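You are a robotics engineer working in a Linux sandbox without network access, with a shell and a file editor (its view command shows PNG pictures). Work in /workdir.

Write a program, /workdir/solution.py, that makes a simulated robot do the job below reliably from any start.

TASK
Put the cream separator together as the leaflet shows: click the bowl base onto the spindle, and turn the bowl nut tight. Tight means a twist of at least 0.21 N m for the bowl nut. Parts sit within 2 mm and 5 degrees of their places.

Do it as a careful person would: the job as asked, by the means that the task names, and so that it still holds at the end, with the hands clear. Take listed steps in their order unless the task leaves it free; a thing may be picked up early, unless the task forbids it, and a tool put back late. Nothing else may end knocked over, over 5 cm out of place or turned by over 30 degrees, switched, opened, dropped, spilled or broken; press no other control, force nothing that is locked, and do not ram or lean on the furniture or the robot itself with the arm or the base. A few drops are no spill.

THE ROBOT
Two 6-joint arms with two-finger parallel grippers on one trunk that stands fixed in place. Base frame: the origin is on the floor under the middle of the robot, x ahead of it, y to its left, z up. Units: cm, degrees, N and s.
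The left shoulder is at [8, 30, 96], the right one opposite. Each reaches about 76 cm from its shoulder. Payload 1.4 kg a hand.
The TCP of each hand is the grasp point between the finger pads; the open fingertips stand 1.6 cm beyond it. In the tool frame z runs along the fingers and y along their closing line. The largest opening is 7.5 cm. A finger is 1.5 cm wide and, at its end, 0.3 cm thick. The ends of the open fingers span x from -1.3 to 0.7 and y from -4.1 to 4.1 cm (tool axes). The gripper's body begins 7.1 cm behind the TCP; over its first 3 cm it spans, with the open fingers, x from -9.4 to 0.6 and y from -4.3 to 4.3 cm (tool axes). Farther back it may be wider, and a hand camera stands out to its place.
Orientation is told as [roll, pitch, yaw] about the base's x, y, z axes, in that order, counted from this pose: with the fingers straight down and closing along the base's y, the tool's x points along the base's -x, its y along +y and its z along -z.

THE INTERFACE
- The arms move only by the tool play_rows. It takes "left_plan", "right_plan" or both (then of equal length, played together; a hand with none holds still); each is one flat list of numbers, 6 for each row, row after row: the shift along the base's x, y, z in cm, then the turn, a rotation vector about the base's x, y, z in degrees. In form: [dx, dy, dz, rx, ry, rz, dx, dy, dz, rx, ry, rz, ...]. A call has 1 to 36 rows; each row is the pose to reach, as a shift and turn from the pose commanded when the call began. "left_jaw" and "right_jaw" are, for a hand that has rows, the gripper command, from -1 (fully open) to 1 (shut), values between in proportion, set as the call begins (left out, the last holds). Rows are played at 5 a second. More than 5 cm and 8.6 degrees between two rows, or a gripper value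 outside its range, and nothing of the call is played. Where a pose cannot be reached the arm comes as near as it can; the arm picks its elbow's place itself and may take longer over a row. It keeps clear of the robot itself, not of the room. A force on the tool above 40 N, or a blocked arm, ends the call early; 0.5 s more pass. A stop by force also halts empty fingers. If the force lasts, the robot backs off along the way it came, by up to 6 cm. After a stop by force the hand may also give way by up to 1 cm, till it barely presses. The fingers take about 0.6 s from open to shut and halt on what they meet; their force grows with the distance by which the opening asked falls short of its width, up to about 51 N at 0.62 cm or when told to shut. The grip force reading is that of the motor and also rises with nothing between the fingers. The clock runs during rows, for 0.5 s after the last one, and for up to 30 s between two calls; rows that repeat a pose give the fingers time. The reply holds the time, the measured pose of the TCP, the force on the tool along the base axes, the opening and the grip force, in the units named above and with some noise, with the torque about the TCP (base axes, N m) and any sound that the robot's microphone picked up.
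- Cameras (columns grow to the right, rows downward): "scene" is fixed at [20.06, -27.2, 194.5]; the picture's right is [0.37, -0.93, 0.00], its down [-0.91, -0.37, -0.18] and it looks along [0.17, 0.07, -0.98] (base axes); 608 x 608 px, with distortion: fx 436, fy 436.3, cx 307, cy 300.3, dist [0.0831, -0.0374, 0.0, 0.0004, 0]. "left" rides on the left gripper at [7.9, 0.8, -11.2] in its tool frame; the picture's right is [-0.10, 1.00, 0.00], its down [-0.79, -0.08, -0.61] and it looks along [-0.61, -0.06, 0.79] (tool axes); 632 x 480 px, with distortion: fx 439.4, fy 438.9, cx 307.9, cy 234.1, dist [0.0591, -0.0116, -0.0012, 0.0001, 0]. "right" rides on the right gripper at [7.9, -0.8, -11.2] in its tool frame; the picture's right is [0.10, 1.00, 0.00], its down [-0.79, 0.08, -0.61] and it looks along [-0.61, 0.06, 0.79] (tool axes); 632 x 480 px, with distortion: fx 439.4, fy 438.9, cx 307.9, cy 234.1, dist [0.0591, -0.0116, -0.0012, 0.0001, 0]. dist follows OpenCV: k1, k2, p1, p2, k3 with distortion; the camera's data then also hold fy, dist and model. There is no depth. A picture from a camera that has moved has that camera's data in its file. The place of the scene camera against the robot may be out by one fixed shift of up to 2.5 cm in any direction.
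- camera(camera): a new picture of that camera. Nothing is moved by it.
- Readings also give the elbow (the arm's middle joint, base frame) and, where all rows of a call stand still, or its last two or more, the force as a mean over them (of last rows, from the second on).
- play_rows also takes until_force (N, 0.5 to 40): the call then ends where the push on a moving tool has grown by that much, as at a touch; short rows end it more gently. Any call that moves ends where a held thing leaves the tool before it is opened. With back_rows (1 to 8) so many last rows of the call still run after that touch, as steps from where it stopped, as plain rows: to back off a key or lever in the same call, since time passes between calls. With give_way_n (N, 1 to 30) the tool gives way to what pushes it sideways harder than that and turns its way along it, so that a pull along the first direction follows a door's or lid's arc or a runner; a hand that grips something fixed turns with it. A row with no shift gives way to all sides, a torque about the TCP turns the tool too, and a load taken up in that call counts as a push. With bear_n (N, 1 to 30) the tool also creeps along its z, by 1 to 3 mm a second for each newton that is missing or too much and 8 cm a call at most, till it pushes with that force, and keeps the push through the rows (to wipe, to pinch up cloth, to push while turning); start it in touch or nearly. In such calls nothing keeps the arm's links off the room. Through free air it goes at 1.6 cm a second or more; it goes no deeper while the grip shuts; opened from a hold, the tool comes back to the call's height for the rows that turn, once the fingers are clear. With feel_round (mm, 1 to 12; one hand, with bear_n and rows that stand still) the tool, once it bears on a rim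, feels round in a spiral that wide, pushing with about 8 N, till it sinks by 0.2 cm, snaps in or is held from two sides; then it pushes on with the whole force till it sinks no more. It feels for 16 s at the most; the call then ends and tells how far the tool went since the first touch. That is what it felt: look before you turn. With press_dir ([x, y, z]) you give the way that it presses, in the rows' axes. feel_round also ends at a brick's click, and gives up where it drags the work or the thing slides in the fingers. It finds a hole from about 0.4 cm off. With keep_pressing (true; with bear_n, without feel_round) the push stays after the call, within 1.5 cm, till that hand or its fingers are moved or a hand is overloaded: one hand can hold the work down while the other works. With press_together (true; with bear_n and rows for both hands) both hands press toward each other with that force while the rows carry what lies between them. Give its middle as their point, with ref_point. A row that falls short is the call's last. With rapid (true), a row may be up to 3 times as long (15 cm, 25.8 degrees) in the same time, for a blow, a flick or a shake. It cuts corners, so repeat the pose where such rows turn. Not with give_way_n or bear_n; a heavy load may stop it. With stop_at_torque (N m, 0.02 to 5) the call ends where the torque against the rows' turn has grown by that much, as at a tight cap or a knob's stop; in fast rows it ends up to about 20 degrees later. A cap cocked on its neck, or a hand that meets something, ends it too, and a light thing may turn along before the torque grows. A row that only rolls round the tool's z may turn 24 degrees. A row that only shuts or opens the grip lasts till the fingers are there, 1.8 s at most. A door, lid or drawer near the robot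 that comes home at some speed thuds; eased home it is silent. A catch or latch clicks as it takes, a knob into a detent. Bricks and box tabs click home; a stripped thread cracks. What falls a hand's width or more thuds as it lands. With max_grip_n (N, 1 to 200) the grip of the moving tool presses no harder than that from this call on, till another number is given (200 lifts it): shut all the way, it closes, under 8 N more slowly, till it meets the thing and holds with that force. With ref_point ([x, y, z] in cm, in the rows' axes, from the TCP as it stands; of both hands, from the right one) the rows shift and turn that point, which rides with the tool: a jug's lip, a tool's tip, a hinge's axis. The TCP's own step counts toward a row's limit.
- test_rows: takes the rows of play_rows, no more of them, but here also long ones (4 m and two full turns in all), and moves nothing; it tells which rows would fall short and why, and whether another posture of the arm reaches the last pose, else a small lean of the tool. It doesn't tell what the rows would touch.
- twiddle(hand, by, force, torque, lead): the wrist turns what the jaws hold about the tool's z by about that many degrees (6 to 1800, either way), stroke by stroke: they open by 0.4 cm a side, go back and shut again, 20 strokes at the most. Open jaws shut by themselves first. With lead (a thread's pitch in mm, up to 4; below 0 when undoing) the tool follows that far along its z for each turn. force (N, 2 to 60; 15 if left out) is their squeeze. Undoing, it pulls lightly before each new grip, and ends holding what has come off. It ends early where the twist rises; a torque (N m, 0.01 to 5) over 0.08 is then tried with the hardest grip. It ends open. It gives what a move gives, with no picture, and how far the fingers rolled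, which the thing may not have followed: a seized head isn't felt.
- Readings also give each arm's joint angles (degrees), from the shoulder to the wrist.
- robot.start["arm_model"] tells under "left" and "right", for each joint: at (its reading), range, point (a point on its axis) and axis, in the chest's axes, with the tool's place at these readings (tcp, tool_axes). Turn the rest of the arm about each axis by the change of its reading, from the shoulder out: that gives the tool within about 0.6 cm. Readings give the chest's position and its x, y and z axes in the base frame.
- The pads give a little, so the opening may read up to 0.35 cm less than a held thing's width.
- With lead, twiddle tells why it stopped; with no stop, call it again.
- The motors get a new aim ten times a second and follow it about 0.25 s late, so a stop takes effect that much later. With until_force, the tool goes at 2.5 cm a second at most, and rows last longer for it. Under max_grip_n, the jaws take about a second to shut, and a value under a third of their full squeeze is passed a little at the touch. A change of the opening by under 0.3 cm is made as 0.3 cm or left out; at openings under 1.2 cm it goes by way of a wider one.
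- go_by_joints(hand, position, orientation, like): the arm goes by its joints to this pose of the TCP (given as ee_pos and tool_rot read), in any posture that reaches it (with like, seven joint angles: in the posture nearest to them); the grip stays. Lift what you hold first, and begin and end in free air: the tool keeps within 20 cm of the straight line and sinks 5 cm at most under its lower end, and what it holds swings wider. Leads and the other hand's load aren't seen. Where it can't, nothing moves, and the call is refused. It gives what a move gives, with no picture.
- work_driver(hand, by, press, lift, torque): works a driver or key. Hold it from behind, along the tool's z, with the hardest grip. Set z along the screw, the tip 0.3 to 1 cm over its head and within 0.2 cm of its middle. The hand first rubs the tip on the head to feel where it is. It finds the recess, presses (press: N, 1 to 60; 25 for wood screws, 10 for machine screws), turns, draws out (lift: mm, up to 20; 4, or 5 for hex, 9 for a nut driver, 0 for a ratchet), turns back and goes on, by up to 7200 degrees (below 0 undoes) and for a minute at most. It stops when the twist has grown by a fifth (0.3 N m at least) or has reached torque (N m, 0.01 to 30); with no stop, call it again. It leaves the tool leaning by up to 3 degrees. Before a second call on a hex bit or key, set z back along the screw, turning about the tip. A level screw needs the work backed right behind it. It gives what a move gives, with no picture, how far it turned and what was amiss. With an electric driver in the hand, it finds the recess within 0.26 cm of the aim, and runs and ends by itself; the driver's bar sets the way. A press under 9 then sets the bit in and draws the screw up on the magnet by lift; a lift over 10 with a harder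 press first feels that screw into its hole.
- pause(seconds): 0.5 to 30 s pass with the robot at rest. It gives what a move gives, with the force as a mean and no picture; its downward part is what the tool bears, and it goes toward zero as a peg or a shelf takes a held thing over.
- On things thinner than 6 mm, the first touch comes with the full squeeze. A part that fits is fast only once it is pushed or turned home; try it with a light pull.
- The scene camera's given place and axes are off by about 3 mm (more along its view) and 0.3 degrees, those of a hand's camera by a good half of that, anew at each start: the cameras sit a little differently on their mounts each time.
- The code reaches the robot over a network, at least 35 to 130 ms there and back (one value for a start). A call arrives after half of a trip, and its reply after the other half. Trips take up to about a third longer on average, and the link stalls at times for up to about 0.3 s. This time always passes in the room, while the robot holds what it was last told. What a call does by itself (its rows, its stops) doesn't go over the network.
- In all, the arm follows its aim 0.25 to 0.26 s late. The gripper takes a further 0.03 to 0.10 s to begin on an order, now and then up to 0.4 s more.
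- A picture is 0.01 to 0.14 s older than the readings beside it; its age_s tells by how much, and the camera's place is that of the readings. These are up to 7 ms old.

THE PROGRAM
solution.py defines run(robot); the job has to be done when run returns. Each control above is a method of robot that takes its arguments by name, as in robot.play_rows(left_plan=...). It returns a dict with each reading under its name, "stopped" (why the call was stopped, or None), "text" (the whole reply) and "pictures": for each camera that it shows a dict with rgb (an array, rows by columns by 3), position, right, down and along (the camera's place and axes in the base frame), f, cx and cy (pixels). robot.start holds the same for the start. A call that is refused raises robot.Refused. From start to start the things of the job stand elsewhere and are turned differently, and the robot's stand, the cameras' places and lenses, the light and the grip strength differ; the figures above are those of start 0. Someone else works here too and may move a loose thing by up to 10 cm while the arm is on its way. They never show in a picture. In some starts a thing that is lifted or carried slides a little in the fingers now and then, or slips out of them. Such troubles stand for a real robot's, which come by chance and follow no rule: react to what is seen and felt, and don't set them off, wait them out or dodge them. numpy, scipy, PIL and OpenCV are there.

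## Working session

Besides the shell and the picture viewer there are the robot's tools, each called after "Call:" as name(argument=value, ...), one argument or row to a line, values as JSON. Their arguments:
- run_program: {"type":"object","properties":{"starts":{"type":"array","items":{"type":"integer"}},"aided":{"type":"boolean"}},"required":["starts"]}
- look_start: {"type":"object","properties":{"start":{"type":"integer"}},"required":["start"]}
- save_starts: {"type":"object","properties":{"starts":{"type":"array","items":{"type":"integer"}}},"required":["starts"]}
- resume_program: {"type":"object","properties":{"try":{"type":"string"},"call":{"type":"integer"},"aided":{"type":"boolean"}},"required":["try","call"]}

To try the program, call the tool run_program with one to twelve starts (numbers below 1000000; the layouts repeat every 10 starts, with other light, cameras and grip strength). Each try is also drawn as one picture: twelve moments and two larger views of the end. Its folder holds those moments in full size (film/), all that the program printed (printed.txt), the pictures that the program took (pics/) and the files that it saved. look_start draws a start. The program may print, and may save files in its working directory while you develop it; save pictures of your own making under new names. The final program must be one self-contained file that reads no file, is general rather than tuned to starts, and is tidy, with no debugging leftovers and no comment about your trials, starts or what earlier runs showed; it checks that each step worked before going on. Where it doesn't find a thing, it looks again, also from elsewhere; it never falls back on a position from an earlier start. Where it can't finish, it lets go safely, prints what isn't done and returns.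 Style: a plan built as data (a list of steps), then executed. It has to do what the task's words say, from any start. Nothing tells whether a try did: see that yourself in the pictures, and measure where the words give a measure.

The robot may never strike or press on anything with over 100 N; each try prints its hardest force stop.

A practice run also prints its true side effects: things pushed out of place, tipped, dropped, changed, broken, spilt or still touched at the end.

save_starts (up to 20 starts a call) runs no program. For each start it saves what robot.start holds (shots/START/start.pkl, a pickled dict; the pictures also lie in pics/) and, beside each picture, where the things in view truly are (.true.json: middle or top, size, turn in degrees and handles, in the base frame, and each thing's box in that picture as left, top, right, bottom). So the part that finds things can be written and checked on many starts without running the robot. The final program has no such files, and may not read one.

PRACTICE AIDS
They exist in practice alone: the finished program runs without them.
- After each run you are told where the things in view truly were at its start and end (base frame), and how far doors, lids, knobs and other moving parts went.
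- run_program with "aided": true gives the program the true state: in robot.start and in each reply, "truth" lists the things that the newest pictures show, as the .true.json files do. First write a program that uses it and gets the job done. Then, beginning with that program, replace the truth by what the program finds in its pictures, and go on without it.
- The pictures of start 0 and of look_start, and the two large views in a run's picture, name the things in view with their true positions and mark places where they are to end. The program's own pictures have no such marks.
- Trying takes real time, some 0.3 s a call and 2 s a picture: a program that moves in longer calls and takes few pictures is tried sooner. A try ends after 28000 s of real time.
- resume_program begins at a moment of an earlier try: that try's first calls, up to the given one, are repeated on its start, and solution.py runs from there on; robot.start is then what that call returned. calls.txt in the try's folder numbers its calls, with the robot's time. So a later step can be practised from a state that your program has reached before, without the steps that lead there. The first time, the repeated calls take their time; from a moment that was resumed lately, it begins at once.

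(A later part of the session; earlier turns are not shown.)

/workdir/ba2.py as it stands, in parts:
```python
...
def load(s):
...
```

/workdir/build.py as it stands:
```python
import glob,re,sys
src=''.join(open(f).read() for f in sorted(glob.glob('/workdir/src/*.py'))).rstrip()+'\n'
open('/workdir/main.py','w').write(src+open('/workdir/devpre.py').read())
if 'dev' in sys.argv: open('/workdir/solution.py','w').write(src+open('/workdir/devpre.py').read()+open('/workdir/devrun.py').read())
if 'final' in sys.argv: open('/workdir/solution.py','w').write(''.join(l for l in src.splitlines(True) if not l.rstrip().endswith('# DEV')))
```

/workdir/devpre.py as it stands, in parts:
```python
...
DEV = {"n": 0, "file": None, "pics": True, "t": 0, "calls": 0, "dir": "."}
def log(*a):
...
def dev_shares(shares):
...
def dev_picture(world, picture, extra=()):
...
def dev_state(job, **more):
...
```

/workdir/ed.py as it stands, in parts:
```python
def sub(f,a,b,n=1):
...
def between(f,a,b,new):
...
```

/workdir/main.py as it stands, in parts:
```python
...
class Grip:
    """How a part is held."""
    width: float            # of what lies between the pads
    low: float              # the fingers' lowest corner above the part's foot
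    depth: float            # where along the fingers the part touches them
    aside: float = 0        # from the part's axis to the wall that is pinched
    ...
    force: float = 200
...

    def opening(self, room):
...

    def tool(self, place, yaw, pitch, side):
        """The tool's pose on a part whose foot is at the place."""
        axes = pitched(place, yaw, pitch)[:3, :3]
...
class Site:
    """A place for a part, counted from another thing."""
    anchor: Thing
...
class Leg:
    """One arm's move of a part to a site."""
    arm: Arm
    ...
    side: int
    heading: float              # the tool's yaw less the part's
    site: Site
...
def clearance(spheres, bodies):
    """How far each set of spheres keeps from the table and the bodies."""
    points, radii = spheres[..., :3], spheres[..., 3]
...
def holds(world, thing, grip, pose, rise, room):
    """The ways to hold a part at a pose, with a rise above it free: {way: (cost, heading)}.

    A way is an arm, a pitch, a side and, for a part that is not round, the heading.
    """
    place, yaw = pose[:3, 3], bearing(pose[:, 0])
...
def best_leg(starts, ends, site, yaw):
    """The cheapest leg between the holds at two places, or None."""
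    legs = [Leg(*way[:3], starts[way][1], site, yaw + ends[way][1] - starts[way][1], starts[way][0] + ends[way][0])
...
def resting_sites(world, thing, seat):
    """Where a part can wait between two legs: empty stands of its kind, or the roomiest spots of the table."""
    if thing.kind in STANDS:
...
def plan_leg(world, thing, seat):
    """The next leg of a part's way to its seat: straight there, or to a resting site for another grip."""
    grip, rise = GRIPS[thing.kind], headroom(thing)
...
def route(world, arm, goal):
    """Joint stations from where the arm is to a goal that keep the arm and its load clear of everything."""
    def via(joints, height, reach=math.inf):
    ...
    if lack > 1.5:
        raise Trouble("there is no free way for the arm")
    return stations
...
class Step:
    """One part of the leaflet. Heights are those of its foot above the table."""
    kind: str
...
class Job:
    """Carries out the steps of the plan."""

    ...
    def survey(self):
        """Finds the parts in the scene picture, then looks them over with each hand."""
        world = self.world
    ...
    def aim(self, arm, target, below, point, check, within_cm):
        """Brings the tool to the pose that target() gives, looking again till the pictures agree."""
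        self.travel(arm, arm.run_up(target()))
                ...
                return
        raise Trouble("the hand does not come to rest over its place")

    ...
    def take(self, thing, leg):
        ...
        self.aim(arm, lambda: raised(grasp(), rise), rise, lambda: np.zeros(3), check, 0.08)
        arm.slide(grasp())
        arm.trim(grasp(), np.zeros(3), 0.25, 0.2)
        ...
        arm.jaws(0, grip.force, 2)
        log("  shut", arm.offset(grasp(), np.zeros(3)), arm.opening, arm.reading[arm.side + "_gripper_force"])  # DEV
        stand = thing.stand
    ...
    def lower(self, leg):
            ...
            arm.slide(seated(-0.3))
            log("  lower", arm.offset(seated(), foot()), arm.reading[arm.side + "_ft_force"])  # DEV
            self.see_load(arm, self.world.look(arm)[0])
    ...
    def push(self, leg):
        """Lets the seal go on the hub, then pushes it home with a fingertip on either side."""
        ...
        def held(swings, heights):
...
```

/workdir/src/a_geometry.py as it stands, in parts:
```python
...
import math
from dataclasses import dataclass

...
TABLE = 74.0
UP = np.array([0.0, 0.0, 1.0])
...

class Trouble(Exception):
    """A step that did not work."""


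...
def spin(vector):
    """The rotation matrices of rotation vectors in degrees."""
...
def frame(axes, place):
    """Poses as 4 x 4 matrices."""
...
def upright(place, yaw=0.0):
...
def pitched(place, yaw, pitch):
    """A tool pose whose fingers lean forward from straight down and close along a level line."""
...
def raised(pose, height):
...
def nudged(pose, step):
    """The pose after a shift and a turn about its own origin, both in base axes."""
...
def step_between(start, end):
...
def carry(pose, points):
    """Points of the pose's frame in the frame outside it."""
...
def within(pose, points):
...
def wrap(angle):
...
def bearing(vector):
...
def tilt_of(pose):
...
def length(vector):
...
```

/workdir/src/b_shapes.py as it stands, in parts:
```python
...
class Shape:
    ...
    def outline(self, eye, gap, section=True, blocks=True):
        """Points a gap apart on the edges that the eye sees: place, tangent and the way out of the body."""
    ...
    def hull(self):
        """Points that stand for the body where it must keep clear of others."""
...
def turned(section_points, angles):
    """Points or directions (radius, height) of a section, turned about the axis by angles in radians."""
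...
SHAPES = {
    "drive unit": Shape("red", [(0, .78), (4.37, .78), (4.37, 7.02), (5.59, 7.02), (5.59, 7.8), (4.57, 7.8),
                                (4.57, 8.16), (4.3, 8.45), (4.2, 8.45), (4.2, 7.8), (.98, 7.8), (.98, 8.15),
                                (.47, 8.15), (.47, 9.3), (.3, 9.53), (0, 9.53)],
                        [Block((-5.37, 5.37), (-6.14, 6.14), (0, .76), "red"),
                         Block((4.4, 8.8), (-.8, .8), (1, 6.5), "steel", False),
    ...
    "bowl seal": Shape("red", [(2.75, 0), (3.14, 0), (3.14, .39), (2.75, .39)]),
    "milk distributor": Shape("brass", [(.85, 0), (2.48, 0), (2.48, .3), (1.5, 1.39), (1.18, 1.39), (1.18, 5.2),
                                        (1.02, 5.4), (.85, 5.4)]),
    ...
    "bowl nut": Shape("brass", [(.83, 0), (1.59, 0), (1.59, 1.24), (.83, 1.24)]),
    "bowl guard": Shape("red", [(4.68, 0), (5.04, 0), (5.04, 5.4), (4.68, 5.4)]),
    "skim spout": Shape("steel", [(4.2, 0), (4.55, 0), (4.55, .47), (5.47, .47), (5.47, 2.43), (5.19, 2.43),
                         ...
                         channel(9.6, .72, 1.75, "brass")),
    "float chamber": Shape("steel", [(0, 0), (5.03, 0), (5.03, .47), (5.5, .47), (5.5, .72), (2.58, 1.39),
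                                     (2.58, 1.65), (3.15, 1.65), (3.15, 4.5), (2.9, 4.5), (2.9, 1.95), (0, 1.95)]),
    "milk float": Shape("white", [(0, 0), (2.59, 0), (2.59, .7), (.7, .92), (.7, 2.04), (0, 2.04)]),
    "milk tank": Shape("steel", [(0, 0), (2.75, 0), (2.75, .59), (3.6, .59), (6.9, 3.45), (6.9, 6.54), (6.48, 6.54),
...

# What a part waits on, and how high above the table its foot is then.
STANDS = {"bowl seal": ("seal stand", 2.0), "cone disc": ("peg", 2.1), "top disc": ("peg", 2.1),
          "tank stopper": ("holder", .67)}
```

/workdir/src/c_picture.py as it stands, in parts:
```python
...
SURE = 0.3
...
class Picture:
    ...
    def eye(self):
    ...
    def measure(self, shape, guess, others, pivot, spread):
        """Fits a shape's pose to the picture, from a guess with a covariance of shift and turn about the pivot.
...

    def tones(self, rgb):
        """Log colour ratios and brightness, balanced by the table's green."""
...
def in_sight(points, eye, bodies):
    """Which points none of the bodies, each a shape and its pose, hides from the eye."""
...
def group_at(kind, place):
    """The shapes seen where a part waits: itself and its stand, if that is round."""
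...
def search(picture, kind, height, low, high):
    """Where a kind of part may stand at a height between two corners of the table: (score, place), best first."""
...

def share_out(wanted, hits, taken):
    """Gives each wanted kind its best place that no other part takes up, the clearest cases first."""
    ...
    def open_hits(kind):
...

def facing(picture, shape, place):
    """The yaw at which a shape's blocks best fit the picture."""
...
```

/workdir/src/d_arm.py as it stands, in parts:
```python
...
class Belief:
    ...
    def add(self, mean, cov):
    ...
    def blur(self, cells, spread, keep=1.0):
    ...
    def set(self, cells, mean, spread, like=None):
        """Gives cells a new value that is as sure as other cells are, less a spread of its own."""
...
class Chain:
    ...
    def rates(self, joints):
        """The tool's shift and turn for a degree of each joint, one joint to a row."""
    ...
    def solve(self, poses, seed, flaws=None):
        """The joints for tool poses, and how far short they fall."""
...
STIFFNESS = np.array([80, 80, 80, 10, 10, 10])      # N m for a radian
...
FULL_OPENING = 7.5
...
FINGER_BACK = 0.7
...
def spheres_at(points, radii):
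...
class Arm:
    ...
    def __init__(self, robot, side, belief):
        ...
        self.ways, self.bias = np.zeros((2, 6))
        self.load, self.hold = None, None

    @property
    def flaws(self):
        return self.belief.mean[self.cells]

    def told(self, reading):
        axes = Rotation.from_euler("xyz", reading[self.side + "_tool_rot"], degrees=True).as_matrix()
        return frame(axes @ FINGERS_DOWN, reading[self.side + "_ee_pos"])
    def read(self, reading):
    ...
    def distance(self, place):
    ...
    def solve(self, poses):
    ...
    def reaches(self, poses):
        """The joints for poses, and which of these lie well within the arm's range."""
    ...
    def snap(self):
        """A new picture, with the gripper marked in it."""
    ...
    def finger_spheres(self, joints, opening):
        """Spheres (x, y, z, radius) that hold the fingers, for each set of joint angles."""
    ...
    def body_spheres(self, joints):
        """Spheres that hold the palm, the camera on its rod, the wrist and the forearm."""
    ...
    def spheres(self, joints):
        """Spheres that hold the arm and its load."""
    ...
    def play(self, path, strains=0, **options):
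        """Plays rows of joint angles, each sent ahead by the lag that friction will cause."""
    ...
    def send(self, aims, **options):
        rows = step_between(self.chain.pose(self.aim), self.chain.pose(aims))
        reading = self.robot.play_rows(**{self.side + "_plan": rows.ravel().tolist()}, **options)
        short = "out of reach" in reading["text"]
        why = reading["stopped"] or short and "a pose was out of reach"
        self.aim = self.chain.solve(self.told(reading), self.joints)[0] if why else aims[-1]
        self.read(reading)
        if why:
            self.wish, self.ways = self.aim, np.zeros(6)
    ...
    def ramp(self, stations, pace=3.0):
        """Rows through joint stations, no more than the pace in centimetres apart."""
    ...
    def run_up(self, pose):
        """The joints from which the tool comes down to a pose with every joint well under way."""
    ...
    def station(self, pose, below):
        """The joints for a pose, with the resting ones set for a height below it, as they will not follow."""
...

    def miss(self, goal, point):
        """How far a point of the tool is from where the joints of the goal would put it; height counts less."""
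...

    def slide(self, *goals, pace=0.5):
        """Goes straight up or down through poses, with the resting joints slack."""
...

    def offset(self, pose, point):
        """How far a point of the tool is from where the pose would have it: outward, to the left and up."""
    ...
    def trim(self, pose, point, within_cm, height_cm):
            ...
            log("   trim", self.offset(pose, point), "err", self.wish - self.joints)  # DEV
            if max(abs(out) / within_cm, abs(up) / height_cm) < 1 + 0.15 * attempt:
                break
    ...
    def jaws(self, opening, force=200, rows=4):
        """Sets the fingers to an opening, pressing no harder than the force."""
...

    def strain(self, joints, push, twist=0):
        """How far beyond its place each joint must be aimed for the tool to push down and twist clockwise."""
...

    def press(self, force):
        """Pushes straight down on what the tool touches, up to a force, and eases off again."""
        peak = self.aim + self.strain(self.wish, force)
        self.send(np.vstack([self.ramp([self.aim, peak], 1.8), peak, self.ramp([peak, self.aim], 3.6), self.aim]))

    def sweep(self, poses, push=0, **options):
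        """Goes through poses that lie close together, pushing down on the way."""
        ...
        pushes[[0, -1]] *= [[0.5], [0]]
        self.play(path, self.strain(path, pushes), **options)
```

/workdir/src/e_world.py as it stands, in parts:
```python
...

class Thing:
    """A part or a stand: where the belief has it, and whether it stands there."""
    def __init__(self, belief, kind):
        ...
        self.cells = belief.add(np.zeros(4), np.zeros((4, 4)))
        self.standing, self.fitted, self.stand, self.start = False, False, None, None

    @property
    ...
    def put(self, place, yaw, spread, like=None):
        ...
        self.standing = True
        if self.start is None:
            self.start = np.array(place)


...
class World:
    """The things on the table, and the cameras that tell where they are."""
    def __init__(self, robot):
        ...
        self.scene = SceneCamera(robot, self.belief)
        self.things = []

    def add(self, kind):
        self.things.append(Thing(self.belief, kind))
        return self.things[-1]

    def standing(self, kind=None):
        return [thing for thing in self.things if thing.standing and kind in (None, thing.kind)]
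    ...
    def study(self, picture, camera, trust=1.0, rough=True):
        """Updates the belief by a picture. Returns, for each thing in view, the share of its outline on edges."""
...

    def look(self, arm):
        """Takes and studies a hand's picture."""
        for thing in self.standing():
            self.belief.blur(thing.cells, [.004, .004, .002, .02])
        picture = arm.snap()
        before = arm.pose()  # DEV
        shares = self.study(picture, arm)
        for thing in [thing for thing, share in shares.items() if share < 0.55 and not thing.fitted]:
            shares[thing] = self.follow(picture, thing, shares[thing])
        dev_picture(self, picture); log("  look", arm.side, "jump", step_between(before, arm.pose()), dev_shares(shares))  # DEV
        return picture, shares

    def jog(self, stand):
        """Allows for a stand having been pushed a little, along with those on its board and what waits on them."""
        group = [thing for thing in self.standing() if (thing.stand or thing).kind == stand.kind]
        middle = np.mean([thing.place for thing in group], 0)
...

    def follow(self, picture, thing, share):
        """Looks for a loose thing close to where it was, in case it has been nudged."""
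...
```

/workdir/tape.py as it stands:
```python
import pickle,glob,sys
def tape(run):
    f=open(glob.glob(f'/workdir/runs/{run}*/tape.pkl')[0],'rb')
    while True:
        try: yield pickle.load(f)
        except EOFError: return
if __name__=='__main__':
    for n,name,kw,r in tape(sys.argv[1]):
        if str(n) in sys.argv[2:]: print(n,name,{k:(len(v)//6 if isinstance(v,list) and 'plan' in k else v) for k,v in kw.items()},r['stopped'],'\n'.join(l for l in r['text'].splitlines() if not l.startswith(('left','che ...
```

```bash
cd /workdir; cat lg.sh ed.py crops.py t_plan.py; ls; ls runs; df -h . | tail -1
```

```text
#!/bin/bash
# lg.sh run from to : short log
awk -F'|' -v a=${2:-0} -v b=${3:-99999} '$1+0>=a && $1+0<=b' runs/$1*/log.txt | grep -v -E "route 1 |state|plan " | sed -e 's/  */ /g' -e 's/\[ /[/g' -e 's/0\././g' | cut -c1-${W:-150}
def sub(f,a,b,n=1):
    s=open('/workdir/src/'+f).read(); assert a in s,(f,a); open('/workdir/src/'+f,'w').write(s.replace(a,b) if n==0 else s.replace(a,b,n))
def between(f,a,b,new):
    s=open('/workdir/src/'+f).read(); i=s.index(a); j=s.index(b,i) if b else len(s); open('/workdir/src/'+f,'w').write(s[:i]+new+s[j:])
import sys,cv2,numpy as np
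from tape import tape
from tile import tile
# crops.py RUN x0 y0 w h scale cols call... (picture turned upright; coordinates in the upright picture)
run=sys.argv[1]; x,y,w,h=map(int,sys.argv[2:6]); sc=float(sys.argv[6]); cols=int(sys.argv[7]); calls=list(map(int,sys.argv[8:]))
ims={}
for c,n,kw,r in tape(run):
    if n=='camera' and c in calls:
        im=r['pictures'][kw['camera']]['rgb'][...,::-1]
        if kw['camera']!='scene': im=im[::-1,::-1]
        im=np.clip(255*(im/255.)**0.75,0,255).astype(np.uint8)
        ims[c]=cv2.resize(np.ascontiguousarray(im[y:y+h,x:x+w]),None,fx=sc,fy=sc,interpolation=cv2.INTER_CUBIC)
tile(list(ims.values()),cols,'v/t.jpg',list(ims))
import pickle,time,sys
from main import *
DEV['dir']='/workdir/v'; GT=pickle.load(open('gt.pkl','rb'))
for s in(25,29): GT[s][0]=('drive unit',np.array([57.5,-12,74]))
for s in map(int,sys.argv[1:]):
    st,out=pickle.load(open(f'runs/010_start{s}/log.pkl','rb'))
    class R: start=st
    job=Job(R()); w=job.world; p=Picture(out[0][2]['pictures']['scene'])
    try: G=pickle.load(open(f'v/found{s}.pkl','rb'))
    except Exception:
        wanted=["drive unit"]+[x.kind for x in PLAN]
        G=share_out(wanted,{k:search(p,k,TABLE+STANDS.get(k,(0,0))[1],*WORK_AREA) for k in set(wanted)},[]); pickle.dump(G,open(f'v/found{s}.pkl','wb'))
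    tr={x['name']:np.array(x['centre']) for x in out[0][2]['truth']}
    off=np.median([tr[k][:2]-pl[:2] for k,pl in G if k in tr and k not in('cone disc','skim spout','cream spout','drive unit')],0)
    for k,pl in G: w.enter(p,w.add(k),pl)
    for t in w.things: w.belief.mean[t.cells[:2]]+=off; t.start[:2]+=off
    job.drive=w.standing('drive unit')[0]; txt=''; t0=time.time()
    for step in PLAN:
        seat=job.seat_of(step)
        th=min([t for t in w.standing(step.kind) if not t.fitted],key=lambda t:w.arms[0].distance(t.place)); txt+=' | '+step.kind.split()[0 if 'spout' in step.kind else 1][:5]
        for n in range(4):
            leg=plan_leg(w,th,seat)
            if leg is None: txt+=' NONE(r%.0f)'%w.arms[0].distance(th.place); th.put(seat.place,seat.yaw or 0,[.1]*4); th.stand=None; break
            txt+=' %s%d/%.0f'%(leg.arm.side[0],leg.pitch,leg.cost)
            th.put(leg.site.place,leg.yaw,[.1]*4); th.stand=leg.site.anchor if leg.site.anchor.kind=='peg' else None
            if leg.site is seat: break
        th.fitted=True
    print(s,round(time.time()-t0),txt,flush=True)
__pycache__
ba0.py
ba1.pkl
ba1.py
ba2.py
ba3.pkl
ba3.py
build.py
cfg.py
col.py
crop.py
crops.py
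devlib.py
devpre.py
devrun.py
ed.py
err1.py
err2.py
err3.py
errdata.pkl
find20.pkl
find25.pkl
fingers.py
geo.py
gt.pkl
kin.py
leaf.py
lg.sh
main.py
pics
poses.py
poses0.pkl
poses12.pkl
poses2.pkl
poses22.pkl
prof0.py
prof1.py
runs
shots
solution.py
src
src_bak1
start0
t_block.py
t_col.py
t_col2.py
t_find.py
t_fing.py
t_hold.py
t_lag.py
t_plan.py
t_study.py
t_w.py
tape.py
tile.py
v
vis.py
002_start1
003_start2
004_start2
005_start2
006_start2
007_start2
008_start12
008_start2
008_start22
009_start2
010_start20
010_start21
010_start23
010_start24
010_start25
010_start26
010_start27
010_start28
010_start29
010_start32
011_start32
012_start32
013_start32
014_start32
015_start32
016_start32
017_start32
018_start32
019_start41
019_start42
020_start41
020_start42
020_start44
021_start41
021_start42
021_start44
022_start41
/dev/vda        252G  3.3G   78G   4% /
```

View /workdir/start0/pics/000_scene.png

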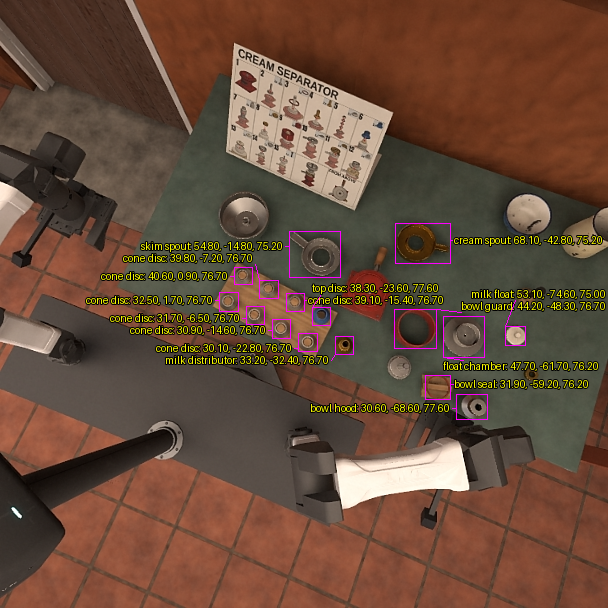

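```bash
cd /workdir; W=170 ./lg.sh 022 0 402 | grep -E "LEG|lowered|p[0-9]+ left |STOP|SHORT|Trouble|HEARD| load|shut|brink|press" | cut -c1-150 | head -120
```

```text
270|p77 LEG cone disc left 40 0 swing 4.84 -2.41 to [43.07 1.46 76.1 ]
281|p79 shut [-.03 -. -.18] 4.92 14.1
283|p80 load .77 moved [-.01 .01 .12 -.12 .41 .1 ] tilt .23 opening 4.92
286|p81 load .85 moved [-.04 . .09 .01 .16 -.01] tilt .37 opening 4.92
290|p82 load .86 moved [-.04 . .05 -.1 -.26 .09] tilt .38 opening 4.92
292|p83 load .85 moved [-.05 -.01 .04 .01 -.75 .02] tilt 1.64 opening 4.92
292|p83 lowered [.2 -.02 -.06] 1.64
295|p84 left .92 [-.02 -.02 -.03] .92 [-.02 -.03 -.04 .12 .15 -. ]
295|p84 LEG cone disc right 40 0 swing -.2 2.42 to [58.18 -13.46 86.86]
306|p86 shut [-.17 -.08 -.1 ] 4.84 14.5
308|p87 load .84 moved [-.03 -. .03 .15 1.36 -.13] tilt 1.57 opening 4.84
311|p88 load .79 moved [-.04 .01 .01 -.1 -.91 .05] tilt 1.2 opening 4.84
314|p89 load .77 moved [-. . . -.03 -.05 .02] tilt .25 opening 4.84
316|p90 load .97 moved [.02 . -.02 -.14 -1.12 .11] tilt 2.3 opening 4.84
316|p90 lowered [.29 .03 .63] 2.3
319|p91 left .68 [.01 .03 -.01] .93 [. .03 -.01 -.2 1.39 -. ]
319|p91 LEG top disc right 40 0 swing -3.79 2.41 to [58.2 -13.45 87.28]
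332|p93 shut [-.07 -.01 -.07] 3.02 51.2
334|p94 load .78 moved [-.01 .02 -.05 -.21 .3 .17] tilt 1.01 opening 3.02
337|p95 load .65 moved [.05 -.02 -.12 .24 .59 -.21] tilt .57 opening 3.02
339|p96 load .62 moved [-.01 . -.01 .09 -.27 -.07] tilt .51 opening 3.02
341|p97 load .68 moved [.01 -.01 .02 .06 .27 -.05] tilt .19 opening 3.02
341|p97 lowered [-.04 .04 -.09] .19
344|p98 left .65 [-.03 .05 .02] .7 [-.05 .05 .04 .04 -.48 -. ]
344|p98 LEG bowl hood right 40 0 swing -1.08 2.41 to [58.2 -13.45 83.37]
354|p100 shut [-.15 -.07 -.09] 6.19 51.0
356|p101 load .95 moved [-.11 .02 .02 -. -.34 -.03] tilt .95 opening 6.19
360|p102 load .85 moved [.01 .02 -.01 -.13 .03 .08] tilt .48 opening 6.19
363|p103 load .85 moved [-.01 -.01 -.1 .01 -.8 .02] tilt .84 opening 6.19
365|p104 load .88 moved [.01 .01 .08 -.07 .62 .05] tilt .8 opening 6.19
367|p105 load .89 moved [. -.01 -. .01 -.03 .01] tilt .21 opening 6.19
367|p105 brink [.07 .01 .17]
370|p106 load .92 moved [.02 -.02 .01 .14 .27 -.11] tilt .2 opening 6.19
370|p106 lowered [.05 -.02 .09] .2
373|p107 left .87 [.04 -. .12] .88 [.03 -.01 .13 . -.02 . ]
373|p107 LEG bowl nut right 40 0 swing -4.26 2.4 to [58.2 -13.44 9.57]
384|p109 shut [.02 -.03 -.07] 3.01 5.6
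386|p110 load .96 moved [-. -. -.06 .06 .18 -.05] tilt 1.29 opening 3.01
390|p111 load .94 moved [. . . -.07 -.07 .06] tilt .28 opening 3.01
395|p112 load .95 moved [. . -. -.08 .02 .07] tilt .14 opening 3.01
397|p113 load .97 moved [.01 .01 -.01 -.12 -.02 .11] tilt .17 opening 3.01
397|p113 brink [.03 .07 -.02]
397|p113 lowered [.03 .07 1.68] .17
 raise Trouble("not yet")
<run_path>.Trouble: not yet
```

```bash
cd /workdir; W=230 ./lg.sh 022 396 480 | grep -E "stroke|down|back|stop|swings"; which pyflakes flake8 pylint; python3 -m pyflakes --version; python3 --version
```

```text
397|p113 swings [-5. -45. -4. -35. -3. -25. -2. -15. -1. -5. . 5. 1. 15. 2. 25. 3. 35. 4. 45. 5.] [.89 .89 .89 .89 .89 .89 .89 .89 .89 .89 .89 .89 .89 .89 .89 .89 .89 .89 .89 .89 .89]
399|p114 down swing 2.16 held [.06 .07 1.33] seen .97 [.05 .07 1.33] .27 [.0, -.5, 3.0] [-.02, .1, .03] lag [-.21 .39 1.11 -1.71 -.1 .19] 3.01
401|p115 back swing 45.6 held [-.14 -.27 1.02] seen .85 [-.11 -.24 1.12] .63 [-6.0, .7, -2.7] [-.15, -.25, -.58] lag [-.55 .51 -.74 .16 -1.52 -3.16] 3.08
403|p116 look right jump [.05 .09 .01 .05 -.02 .13] stop91 hold90 crea67 guar40 hood87
403|p116 stroke swing -49.74 held [-.25 .16 .93] seen .94 [-.22 .11 1.06] .63 [-5.0, -2.3, -3.2] [.31, -.03, .01] lag [.42 .62 -.79 -.44 1.23 -.11] 3.08
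408|p117 look right jump [. -.03 -. -.02 -.01 -. ] stop81 hold95 crea67 hood84
408|p117 stroke swing -5.27 held [.07 -.03 1.02] seen .92 [-.01 .01 .95] .26 [-3.8, -2.2, -.3] [.17, -.15, .04] lag [.34 .36 -.35 .04 .29 .2 ] 3.07
413|p118 look right jump [.01 -.07 -. -.01 -. -.06] stop85 hold97 crea71 hood87
413|p118 stroke swing -5.57 held [.1 -.07 .97] seen .95 [.04 -.05 .89] .22 [-3.7, -2.3, .1] [.09, -.07, .03] lag [.24 .17 .06 -.23 -. .29] 3.04
418|p119 look right jump [-. .04 .01 -.01 -.02 .07] stop85 hold96 crea64 hood86
418|p119 stroke swing -5.49 held [.1 -.07 .89] seen .98 [.02 -.04 .85] .26 [-3.5, -3.6, .2] [.1, -.09, .06] lag [.41 .09 .22 -.4 .2 .41] 3.11
423|p120 look right jump [.01 -.03 . -.01 -. -.02] stop89 hold96 crea71 hood86
423|p120 stroke swing -5.48 held [.04 -.03 .89] seen .91 [-.01 .01 .82] .17 [-4.8, -2.2, -1.3] [.12, -.15, .05] lag [.3 .19 .16 -.47 .24 .16] 3.09
428|p121 look right jump [-.04 .11 -.02 -.02 .01 .07] stop87 hold93 crea68 hood80
428|p121 stroke swing -49.96 held [.09 -.08 .86] seen .91 [.01 -.05 .8 ] .07 [1.1, -.5, -.1] [.01, .03, .04] lag [.58 .76 -.87 .52 .44 .43] 3.02
433|p122 look right jump [.04 -.1 .01 . -. -.12] stop85 hold92 crea68 hood80
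433|p122 stroke swing -49.99 held [-.05 .03 .78] seen .95 [-.1 .04 .75] .34 [-4.1, -3.1, .7] [.11, -.1, .04] lag [.22 .53 -.55 .02 .62 .59] 3.11
438|p123 look right jump [-.01 .04 -.01 -.03 -.02 .07] stop89 hold98 crea70 hood82
438|p123 stroke swing -49.92 held [.03 -.03 .87] seen .93 [-.03 .01 .72] .22 [-2.1, -2.3, .5] [-.06, .01, .06] lag [.41 .8 -.82 .32 .39 .41] 3.09
443|p124 look right jump [.02 .03 .02 .01 -.02 .05] stop87 hold95 crea68 hood82
443|p124 stroke swing -5.09 held [.04 -.03 .8 ] seen .93 [-.03 -.01 .67] .35 [-4.0, -3.1, .1] [.09, -.09, .04] lag [.38 .53 -.42 -.01 .38 .48] 3.04
448|p125 look right jump [.03 -.05 -. .04 .02 -.07] stop83 hold90 crea67 hood86
448|p125 stroke swing -49.99 held [.02 -. .71] seen .88 [-.04 .02 .63] .14 [-2.7, -2.0, -.6] [.0, -.05, .09] lag [.25 .76 -.91 .4 .31 .4 ] 3.1
453|p126 look right jump [-. .04 -. -.01 -.01 .04] stop85 hold93 crea64 hood86
453|p126 stroke swing -5.42 held [.05 -.03 .71] seen .88 [-.02 .01 .59] .29 [-4.1, -3.2, -.6] [.14, -.14, .0] lag [.41 .15 .36 -.65 .37 .32] 3.11
458|p127 look right jump [.01 .02 . -.01 -.01 . ] stop85 hold96 crea65 hood83
458|p127 stroke swing -49.76 held [. -.01 .64] seen .92 [-.04 .01 .55] .25 [-4.2, -2.4, .3] [.09, -.02, .03] lag [.41 .76 -.86 .38 .65 .73] 3.04
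463|p128 look right jump [. -.03 -.02 -.02 .03 -.05] stop85 hold91 crea69 guar45 hood90
463|p128 stroke swing -5.14 held [.06 -.04 .53] seen .88 [-.01 .01 .52] .14 [-.4, -2.0, .8] [.05, .0, .06] lag [.42 .33 -.14 -.14 .58 .37] 3.09
468|p129 look right jump [.01 . . .02 -.02 .05] stop89 hold92 crea67 hood84
468|p129 stroke swing -49.85 held [.04 -.01 .56] seen .93 [-.03 .03 .47] .11 [-1.5, -2.0, .5] [.01, -.05, .05] lag [.32 .85 -1.13 .66 .29 .45] 3.11
471|p129 Traceback (most recent call last):
Python 3.13.15which: no pyflakes in (/usr/local/sbin:/usr/local/bin:/usr/sbin:/usr/bin:/sbin:/bin)
which: no flake8 in (/usr/local/sbin:/usr/local/bin:/usr/sbin:/usr/bin:/sbin:/bin)
which: no pylint in (/usr/local/sbin:/usr/local/bin:/usr/sbin:/usr/bin:/sbin:/bin)
python3.13: No module named pyflakes
```

```bash
cd /workdir; cat > lg.sh <<'EOF'
#!/bin/bash
# lg.sh run from to : short log
awk -F'|' -v a=${2:-0} -v b=${3:-99999} '$1+0>=a && $1+0<=b' runs/$1*/log.txt | grep -v -E "route 1 |state|plan " | sed -E -e 's/ +/ /g' -e 's/\[ /[/g' -e 's/(^|[^0-9])0\./\1./g' | cut -c1-${W:-150}
EOF
W=170 ./lg.sh 021_start42 45 100 | grep -v -E "settle|look|trim"; python3 - <<'EOF'
from tape import tape
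print([c for c,n,kw,r in tape('021_start42') if n=='camera' and 60<c<100])
EOF
```

```text
48|p16 load .67 moved [.01 . -.02 -.02 .14 .01] tilt .19 opening 1.5
48|p16 aim 1 .09
49|p16 lower [. .03 .01] [-1.9, -.1, 3.6]
50|p16 nudged cream spout [-.07 .05 -. -. -. -. ] .53 .77
50|p17 load .65 moved [.01 -.01 -.01 .15 .08 -.1 ] tilt .22 opening 1.5
50|p17 lowered [.03 -.03 .07] .22
51|p17 HEARD ['heard: snap']
51|p17 press 20 [.01 -.12 . -.06 -.31 -.01] [-3.0, 1.2, 2.4]
54|p18 left .69 [-.01 -.02 -.04] .73 [-.01 -. -.02 .22 -.15 . ]
54|p18 LEG bowl seal right 55 1 swing -38.5 1.82 to [58.64 -12.7 82.98]
55|p18 route 3 .0
59|p19 aim 0 .42
64|p20 aim 1 .1
67|p20 shut [-.09 -.11 -.05] .4 14.0
69|p21 load .74 moved [-.12 -.01 -.08 1.04 .81 -1.55] tilt 1.22 opening .4
69|p21 route 3 -.59
72|p22 load .77 moved [-.01 -.01 -.07 .56 -.72 -.64] tilt 1.72 opening .4
72|p22 aim 0 .33
76|p23 load .79 moved [.03 -. -.06 .25 .01 -.17] tilt .06 opening .4
76|p23 aim 1 .04
78|p24 load .8 moved [.03 -. -.07 .16 .25 -.01] tilt .14 opening .4
78|p24 brink [-.07 .07 -.03]
78|p24 lowered [-.07 .07 1.27] .14
81|p25 left .44 [-.01 .03 .43] .48 [.01 .05 .43 .61 -.02 . ]
83|p25 route 3 .06
86|p26 aim 0 .27
88|p27 aim 1 .17
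90|p28 aim 2 .12
94|p29 left .34 [-.02 .06 .4 ] .37 [-.01 .07 .42 -.48 .47 . ]
97|p30 aim 0 .08
[64, 69, 72, 76, 78, 81, 86, 88, 90, 94, 97]
```

```bash
cd /workdir; python3 crops.py 021_start42 200 120 240 240 2 3 78 81 86 90 94 97
```

```text
(no output)
```

View /workdir/v/t.jpg

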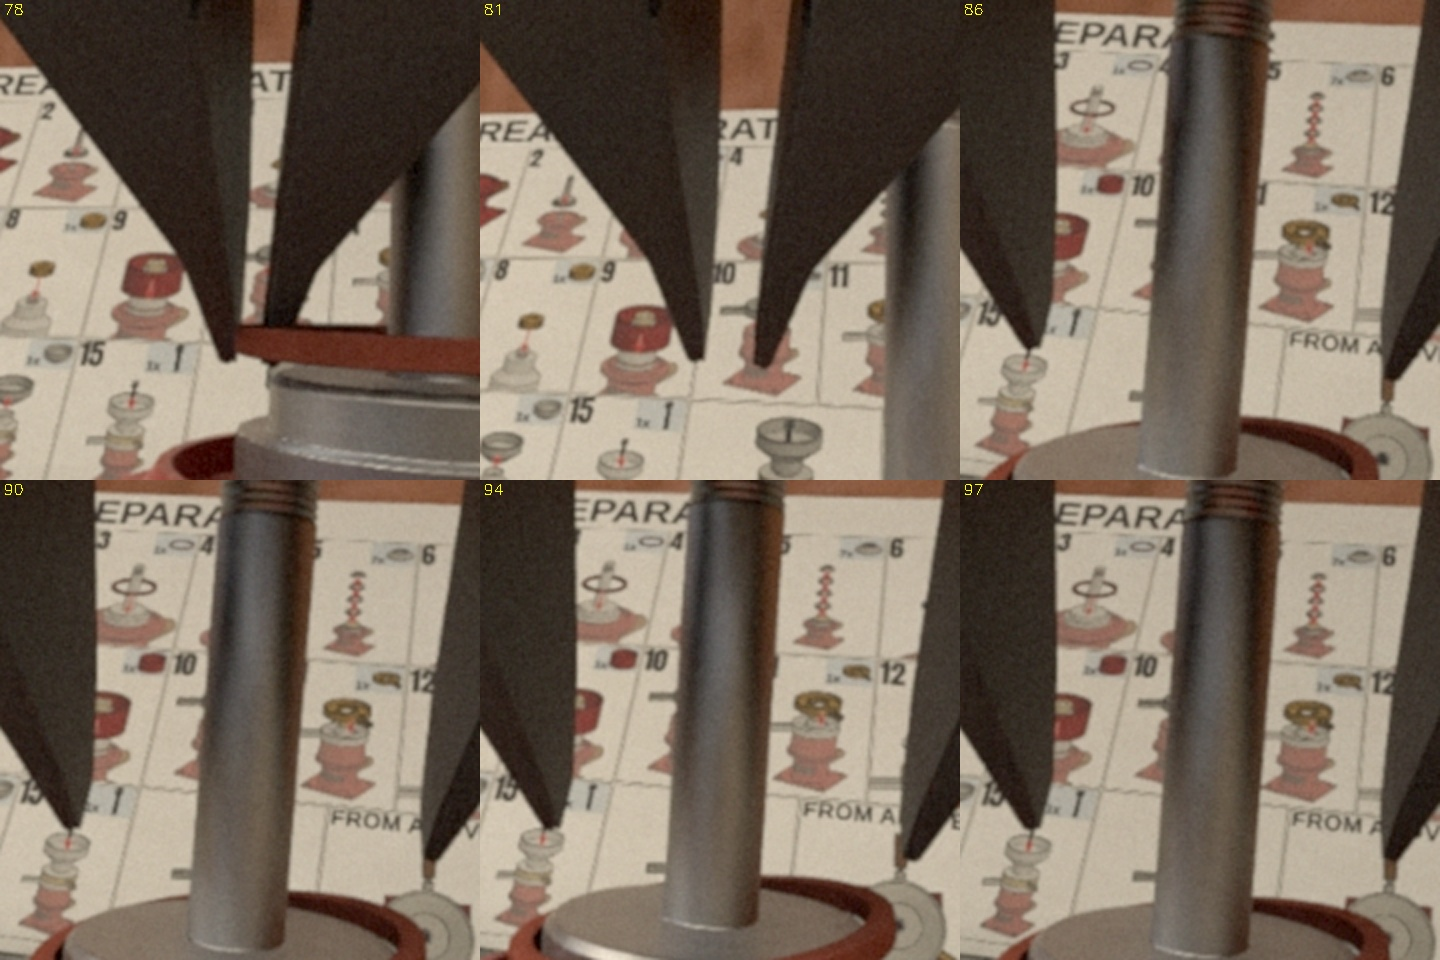

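```bash
cd /workdir; cat > /tmp/e1.py <<'EOF'
import sys; sys.path.insert(0,'/workdir')
from ed import *
sub('a_geometry.py','from dataclasses import dataclass','from dataclasses import dataclass, replace')
sub('a_geometry.py','class Trouble(Exception):\n    """A step that did not work."""\n','class Trouble(Exception):\n    """A step that did not work."""\n')
sub('b_shapes.py','''          "tank stopper": ("holder", .67)}
''','''          "tank stopper": ("holder", .67)}


def levels_of(kind):
    """The heights at which a loose part's foot can be: on its stand, if it has one, and on the table."""
    return [TABLE + STANDS[kind][1], TABLE] if kind in STANDS else [TABLE]
''')
between('c_picture.py','def share_out','def facing','''def open_hits(kind, hits, taken):
    """The good hits at places that no other part, given by its kind and place, takes up."""
    return [(score, place) for score, place in hits if score > SURE and all(
        length(place[:2] - spot[:2]) > 0.8 * (SHAPES[kind].radius + SHAPES[other].radius) for other, spot in taken)]


def share_out(wanted, hits):
    """Gives each wanted kind its best place, the clearest cases first: a list of kinds and places."""
    wanted, given = list(wanted), []

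    def lead(kind):
        scores = [score for score, _ in open_hits(kind, hits[kind], given)] + [SURE] * 9
        return scores[0] - scores[wanted.count(kind)]

    while wanted:
        kind = max(wanted, key=lead)
        wanted.remove(kind)
        given += [(kind, place) for _, place in open_hits(kind, hits[kind], given)[:1]]
    return given


''')
sub('d_arm.py','''        self.load, self.hold = None, None
''','''        self.load, self.hold = None, None
''')
sub('d_arm.py','''        reading = self.robot.play_rows(**{self.side + "_plan": rows.ravel().tolist()}, **options)
''','''        try:
            reading = self.robot.play_rows(**{self.side + "_plan": rows.ravel().tolist()}, **options)
        except self.robot.Refused as refusal:
            self.wish = self.aim
            raise Trouble(f"a move was refused: {refusal}") from refusal
''')
sub('d_arm.py','''        self.play(path, self.strain(path, pushes), **options)
''','''        self.play(path, self.strain(path, pushes), **options)

    def twist(self, point):
        """The torque that the tool meets about an upright axis through a point, against a clockwise turn."""
        lever = (self.pose()[:3, 3] - point) / 100
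        return self.reading[self.side + "_torque"][2] + np.cross(lever, self.reading[self.side + "_ft_force"])[2]

''')
between('d_arm.py','    def strain','    def press','''    def strain(self, joints, push):
        """How far beyond its place each joint must be aimed for the tool to push down with a force."""
        return -np.degrees(np.degrees(self.chain.rates(joints)[..., 2]) / 100 * push / STIFFNESS)

''')
sub('d_arm.py','''        self.send(np.vstack([self.ramp([self.aim, peak], 1.8), peak, self.ramp([peak, self.aim], 3.6), self.aim]))
''','''        with suppress(Stopped):
            self.send(np.vstack([self.ramp([self.aim, peak], 1.8), peak, self.ramp([peak, self.aim], 3.6), self.aim]))
''')
sub('a_geometry.py','from dataclasses','from contextlib import suppress\nfrom dataclasses')

sub('e_world.py','''        self.standing, self.fitted, self.stand, self.start = False, False, None, None
''','''        self.standing, self.fitted, self.seen, self.stand = False, False, False, None
''')
sub('e_world.py','''        if self.start is None:
            self.start = np.array(place)
''','')
between('e_world.py','    def look','    def jog','''    def look(self, arm):
        """Takes and studies a hand's picture."""
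        for thing in self.standing():
            self.belief.blur(thing.cells, [.004, .004, .002, .02])
        picture = arm.snap()
        before = arm.pose()  # DEV
        shares = self.study(picture, arm)
        for thing in shares:
            if shares[thing] < 0.55 and thing.kind in GRIPS and not thing.fitted:
                self.follow(picture, thing, shares)
            thing.seen |= shares[thing] > 0.5
        dev_picture(self, picture); log("  look", arm.side, "jump", step_between(before, arm.pose()), dev_shares(shares))  # DEV
        return picture, shares

''')
between('e_world.py','    def follow',None,'''    def follow(self, picture, part, shares):
        """Looks for a loose part that shows badly: close to where it was, then farther round."""
        others = self.bodies(part)
        if len(picture.outline(part.shape, part.pose, others)) < 80:
            return
        pose, share = picture.measure(part.shape, part.pose, others, part.place, STANDING)
        if share > max(0.6, shares[part] + 0.15):
            step = step_between(part.pose, pose)
            log("  nudged", part.kind, step, shares[part], share)  # DEV
            for moved in filter(None, (part, part.stand)):
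                self.belief.mean[moved.cells] += [*step[:2], 0, step[5] * (moved is part)]
                self.belief.blur(moved.cells, [.15, .15, .01, 1.5])
            shares[part] = share
        elif share < 0.4:
            self.spot(picture, part, part.place, shares)

    def taken(self, part, shares):
        """The kinds and places of the other parts, but for those that the shares cast doubt on."""
        return [(other.kind, other.place) for other in self.standing()
                if other is not part and other.kind in ("drive unit", *GRIPS) and shares.get(other, 1) > 0.35]

    def spot(self, picture, part, centre, shares):
        """Searches a hand's picture for a part round a place, and enters it where it shows well."""
        fits = [(None, 0)]
        for level in levels_of(part.kind):
            hits = search(picture, part.kind, level, centre[:2] - 13, centre[:2] + 13)
            for _, place in open_hits(part.kind, hits, self.taken(part, shares))[:2]:
                guess = upright(place, facing(picture, part.shape, place) if part.shape.blocks else 0)
                others = self.bodies(part, part.stand) + group_at(part.kind, place)[1:]
                if len(picture.outline(part.shape, guess, others)) > 50:
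                    fits.append(picture.measure(part.shape, guess, others, place, STANDING))
        pose, share = max(fits, key=lambda fit: fit[1])
        log("  spot", part.kind, part.place, pose is not None and pose[:3, 3], share)  # DEV
        if share > 0.58:
            self.enter(picture, part, pose[:3, 3], 0.4)
            shares[part] = share

    def enter(self, picture, part, place, spread):
        """Takes a part, and the stand that it waits on, into the belief where a picture shows it."""
        part.put(place, facing(picture, part.shape, place) if part.shape.blocks else 0, [spread, spread, .03, 4])
        kind, height = STANDS.get(part.kind, (None, 0))
        if kind and place[2] > TABLE + height / 2:
            foot = place - UP * height
            known = [stand for stand in self.standing(kind) if length(stand.place - foot) < 3]
            part.stand = known[0] if known else part.stand or self.add(kind)
            part.stand.put(foot, 0 if SHAPES[kind].radius else facing(picture, SHAPES[kind], foot), [.06, .06, .03, 4], part)
        else:
            part.stand = None

    def lift_for(self, part, place):
        """How far a part at a place has to rise to be well above all that lies under or within it."""
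        return max(other.place[2] + other.shape.height + 1 - place[2] if length((other.place - place)[:2])
                   < max(part.shape.radius, other.shape.radius) else 0 for other in self.standing() if other is not part)

''')
sub('e_world.py','class Thing:','''STANDING = np.diag(np.square([.4, .4, .01, .05, .05, 5]))       # the doubt of a part's pose on its level
SITTING = np.diag(np.square([.15, .15, .4, 4, 4, 4]))           # and just after it was let go


class Thing:''')
EOF
python3 /tmp/e1.py
cat > src/f_plan.py <<'EOF'
# ---------------------------------------------------------------- grips, sites and routes

@dataclass
class Grip:
    """How a part is held."""
    width: float            # of what lies between the pads
    low: float              # the fingers' lowest corner above the part's foot
    depth: float            # where along the fingers the part touches them
    aside: float = 0        # from the part's axis to the wall that is pinched
    gap: float = 0.9        # beside each finger on the way in
    slack: float = 0.45     # beside each finger when it lets go
    force: float = 200
    pitch: float = 40       # the tool's lean that suits best
    swing: float = 0        # and its yaw, from the line out of the shoulder

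    def opening(self, room):
        return min(self.width + 2 * room, FULL_OPENING)

    def headroom(self, part):
        """How far the tool rises from the part to be clear of it."""
        return max(part.shape.height - self.low + 1.5, 3.0)

    def tool(self, place, yaw, pitch, side=0):
        """The tool's pose on a part whose foot is at the place."""
        axes = pitched(place, yaw, pitch)[:3, :3]
        shift = axes @ [-0.1, side * self.aside, -self.depth]
        shift[2] = self.low - axes[2] @ [FINGER_BACK, 0, 1.6]
        return frame(axes, place + shift)


GRIPS = {
    "bowl base": Grip(1.6, 4.5, 0, pitch=30),
    "bowl seal": Grip(.39, -.15, 1.2, aside=2.945, gap=.65, slack=.3, force=15, pitch=55),
    "milk distributor": Grip(2.36, 2.6, .3),
    "cone disc": Grip(4.96, -.75, .6, force=15),
    "top disc": Grip(3.08, 1.45, .8),
    "bowl hood": Grip(6.26, 2.2, .3),
    "bowl nut": Grip(3.18, .42, 1, slack=.7),
    "bowl guard": Grip(.36, 3.9, .7, aside=4.86, gap=.7, slack=.55),
    "skim spout": Grip(.28, 1.05, .9, aside=5.33, gap=.6, slack=.55),
    "cream spout": Grip(.28, 1.05, .9, aside=5.33, gap=.6, slack=.55),
    "float chamber": Grip(6.3, 2.3, .5),
    "milk float": Grip(1.4, 1.1, 1, gap=.7, slack=.3, force=25, pitch=35),
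    "milk tank": Grip(.42, 4.0, .2, aside=6.69, gap=.8, slack=.6),
    "tank stopper": Grip(2.22, 6.0, .7, pitch=50),
}
SEAL_PUSH = Grip(5.6, .5, .9, gap=0)                # a fingertip on either side of the seal
SEAL_SQUEEZE = Grip(6.36, -.2, .7, gap=.6)          # round the seal and the flange under it
SPOUT_HOOK = Grip(1.5, 1.65, 5.7, gap=0, pitch=55)  # both fingertips behind a spout's near wall


@dataclass
class Site:
    """A place for a part, counted from another thing."""
    anchor: Thing
    height: float               # of the part's foot above the table
    hover: float                # the height above that from which it is lowered
    mouth: float = 0            # the height above it at which it first has to fit
    drop: float = 0             # the height above it at which the fingers have to let go
    within: float = 0.25        # how closely it has to be lined up
    offset: tuple = (0, 0)
    yaw: float = 0
    final: bool = False

    @property
    def place(self):
        return np.append(self.anchor.place[:2] + self.offset, TABLE + self.height)


@dataclass
class Leg:
    """One arm's move of a part to a site."""
    grip: Grip
    arm: Arm
    pitch: float
    side: int
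    heading: float              # the tool's yaw less the part's
    site: Site
    yaw: float                  # the part's at the site
    cost: float


def stand_site(stand, kind):
    height = STANDS[kind][1]
    top = stand.shape.height - height
    return Site(stand, height, top + 0.9, top, within=0.07 if kind == "tank stopper" else 0.14)


def table_site(anchor, place):
    return Site(anchor, 0, 2.5, offset=(place - anchor.place)[:2])


def clearance(spheres, bodies):
    """How far each set of spheres keeps from the table and the bodies."""
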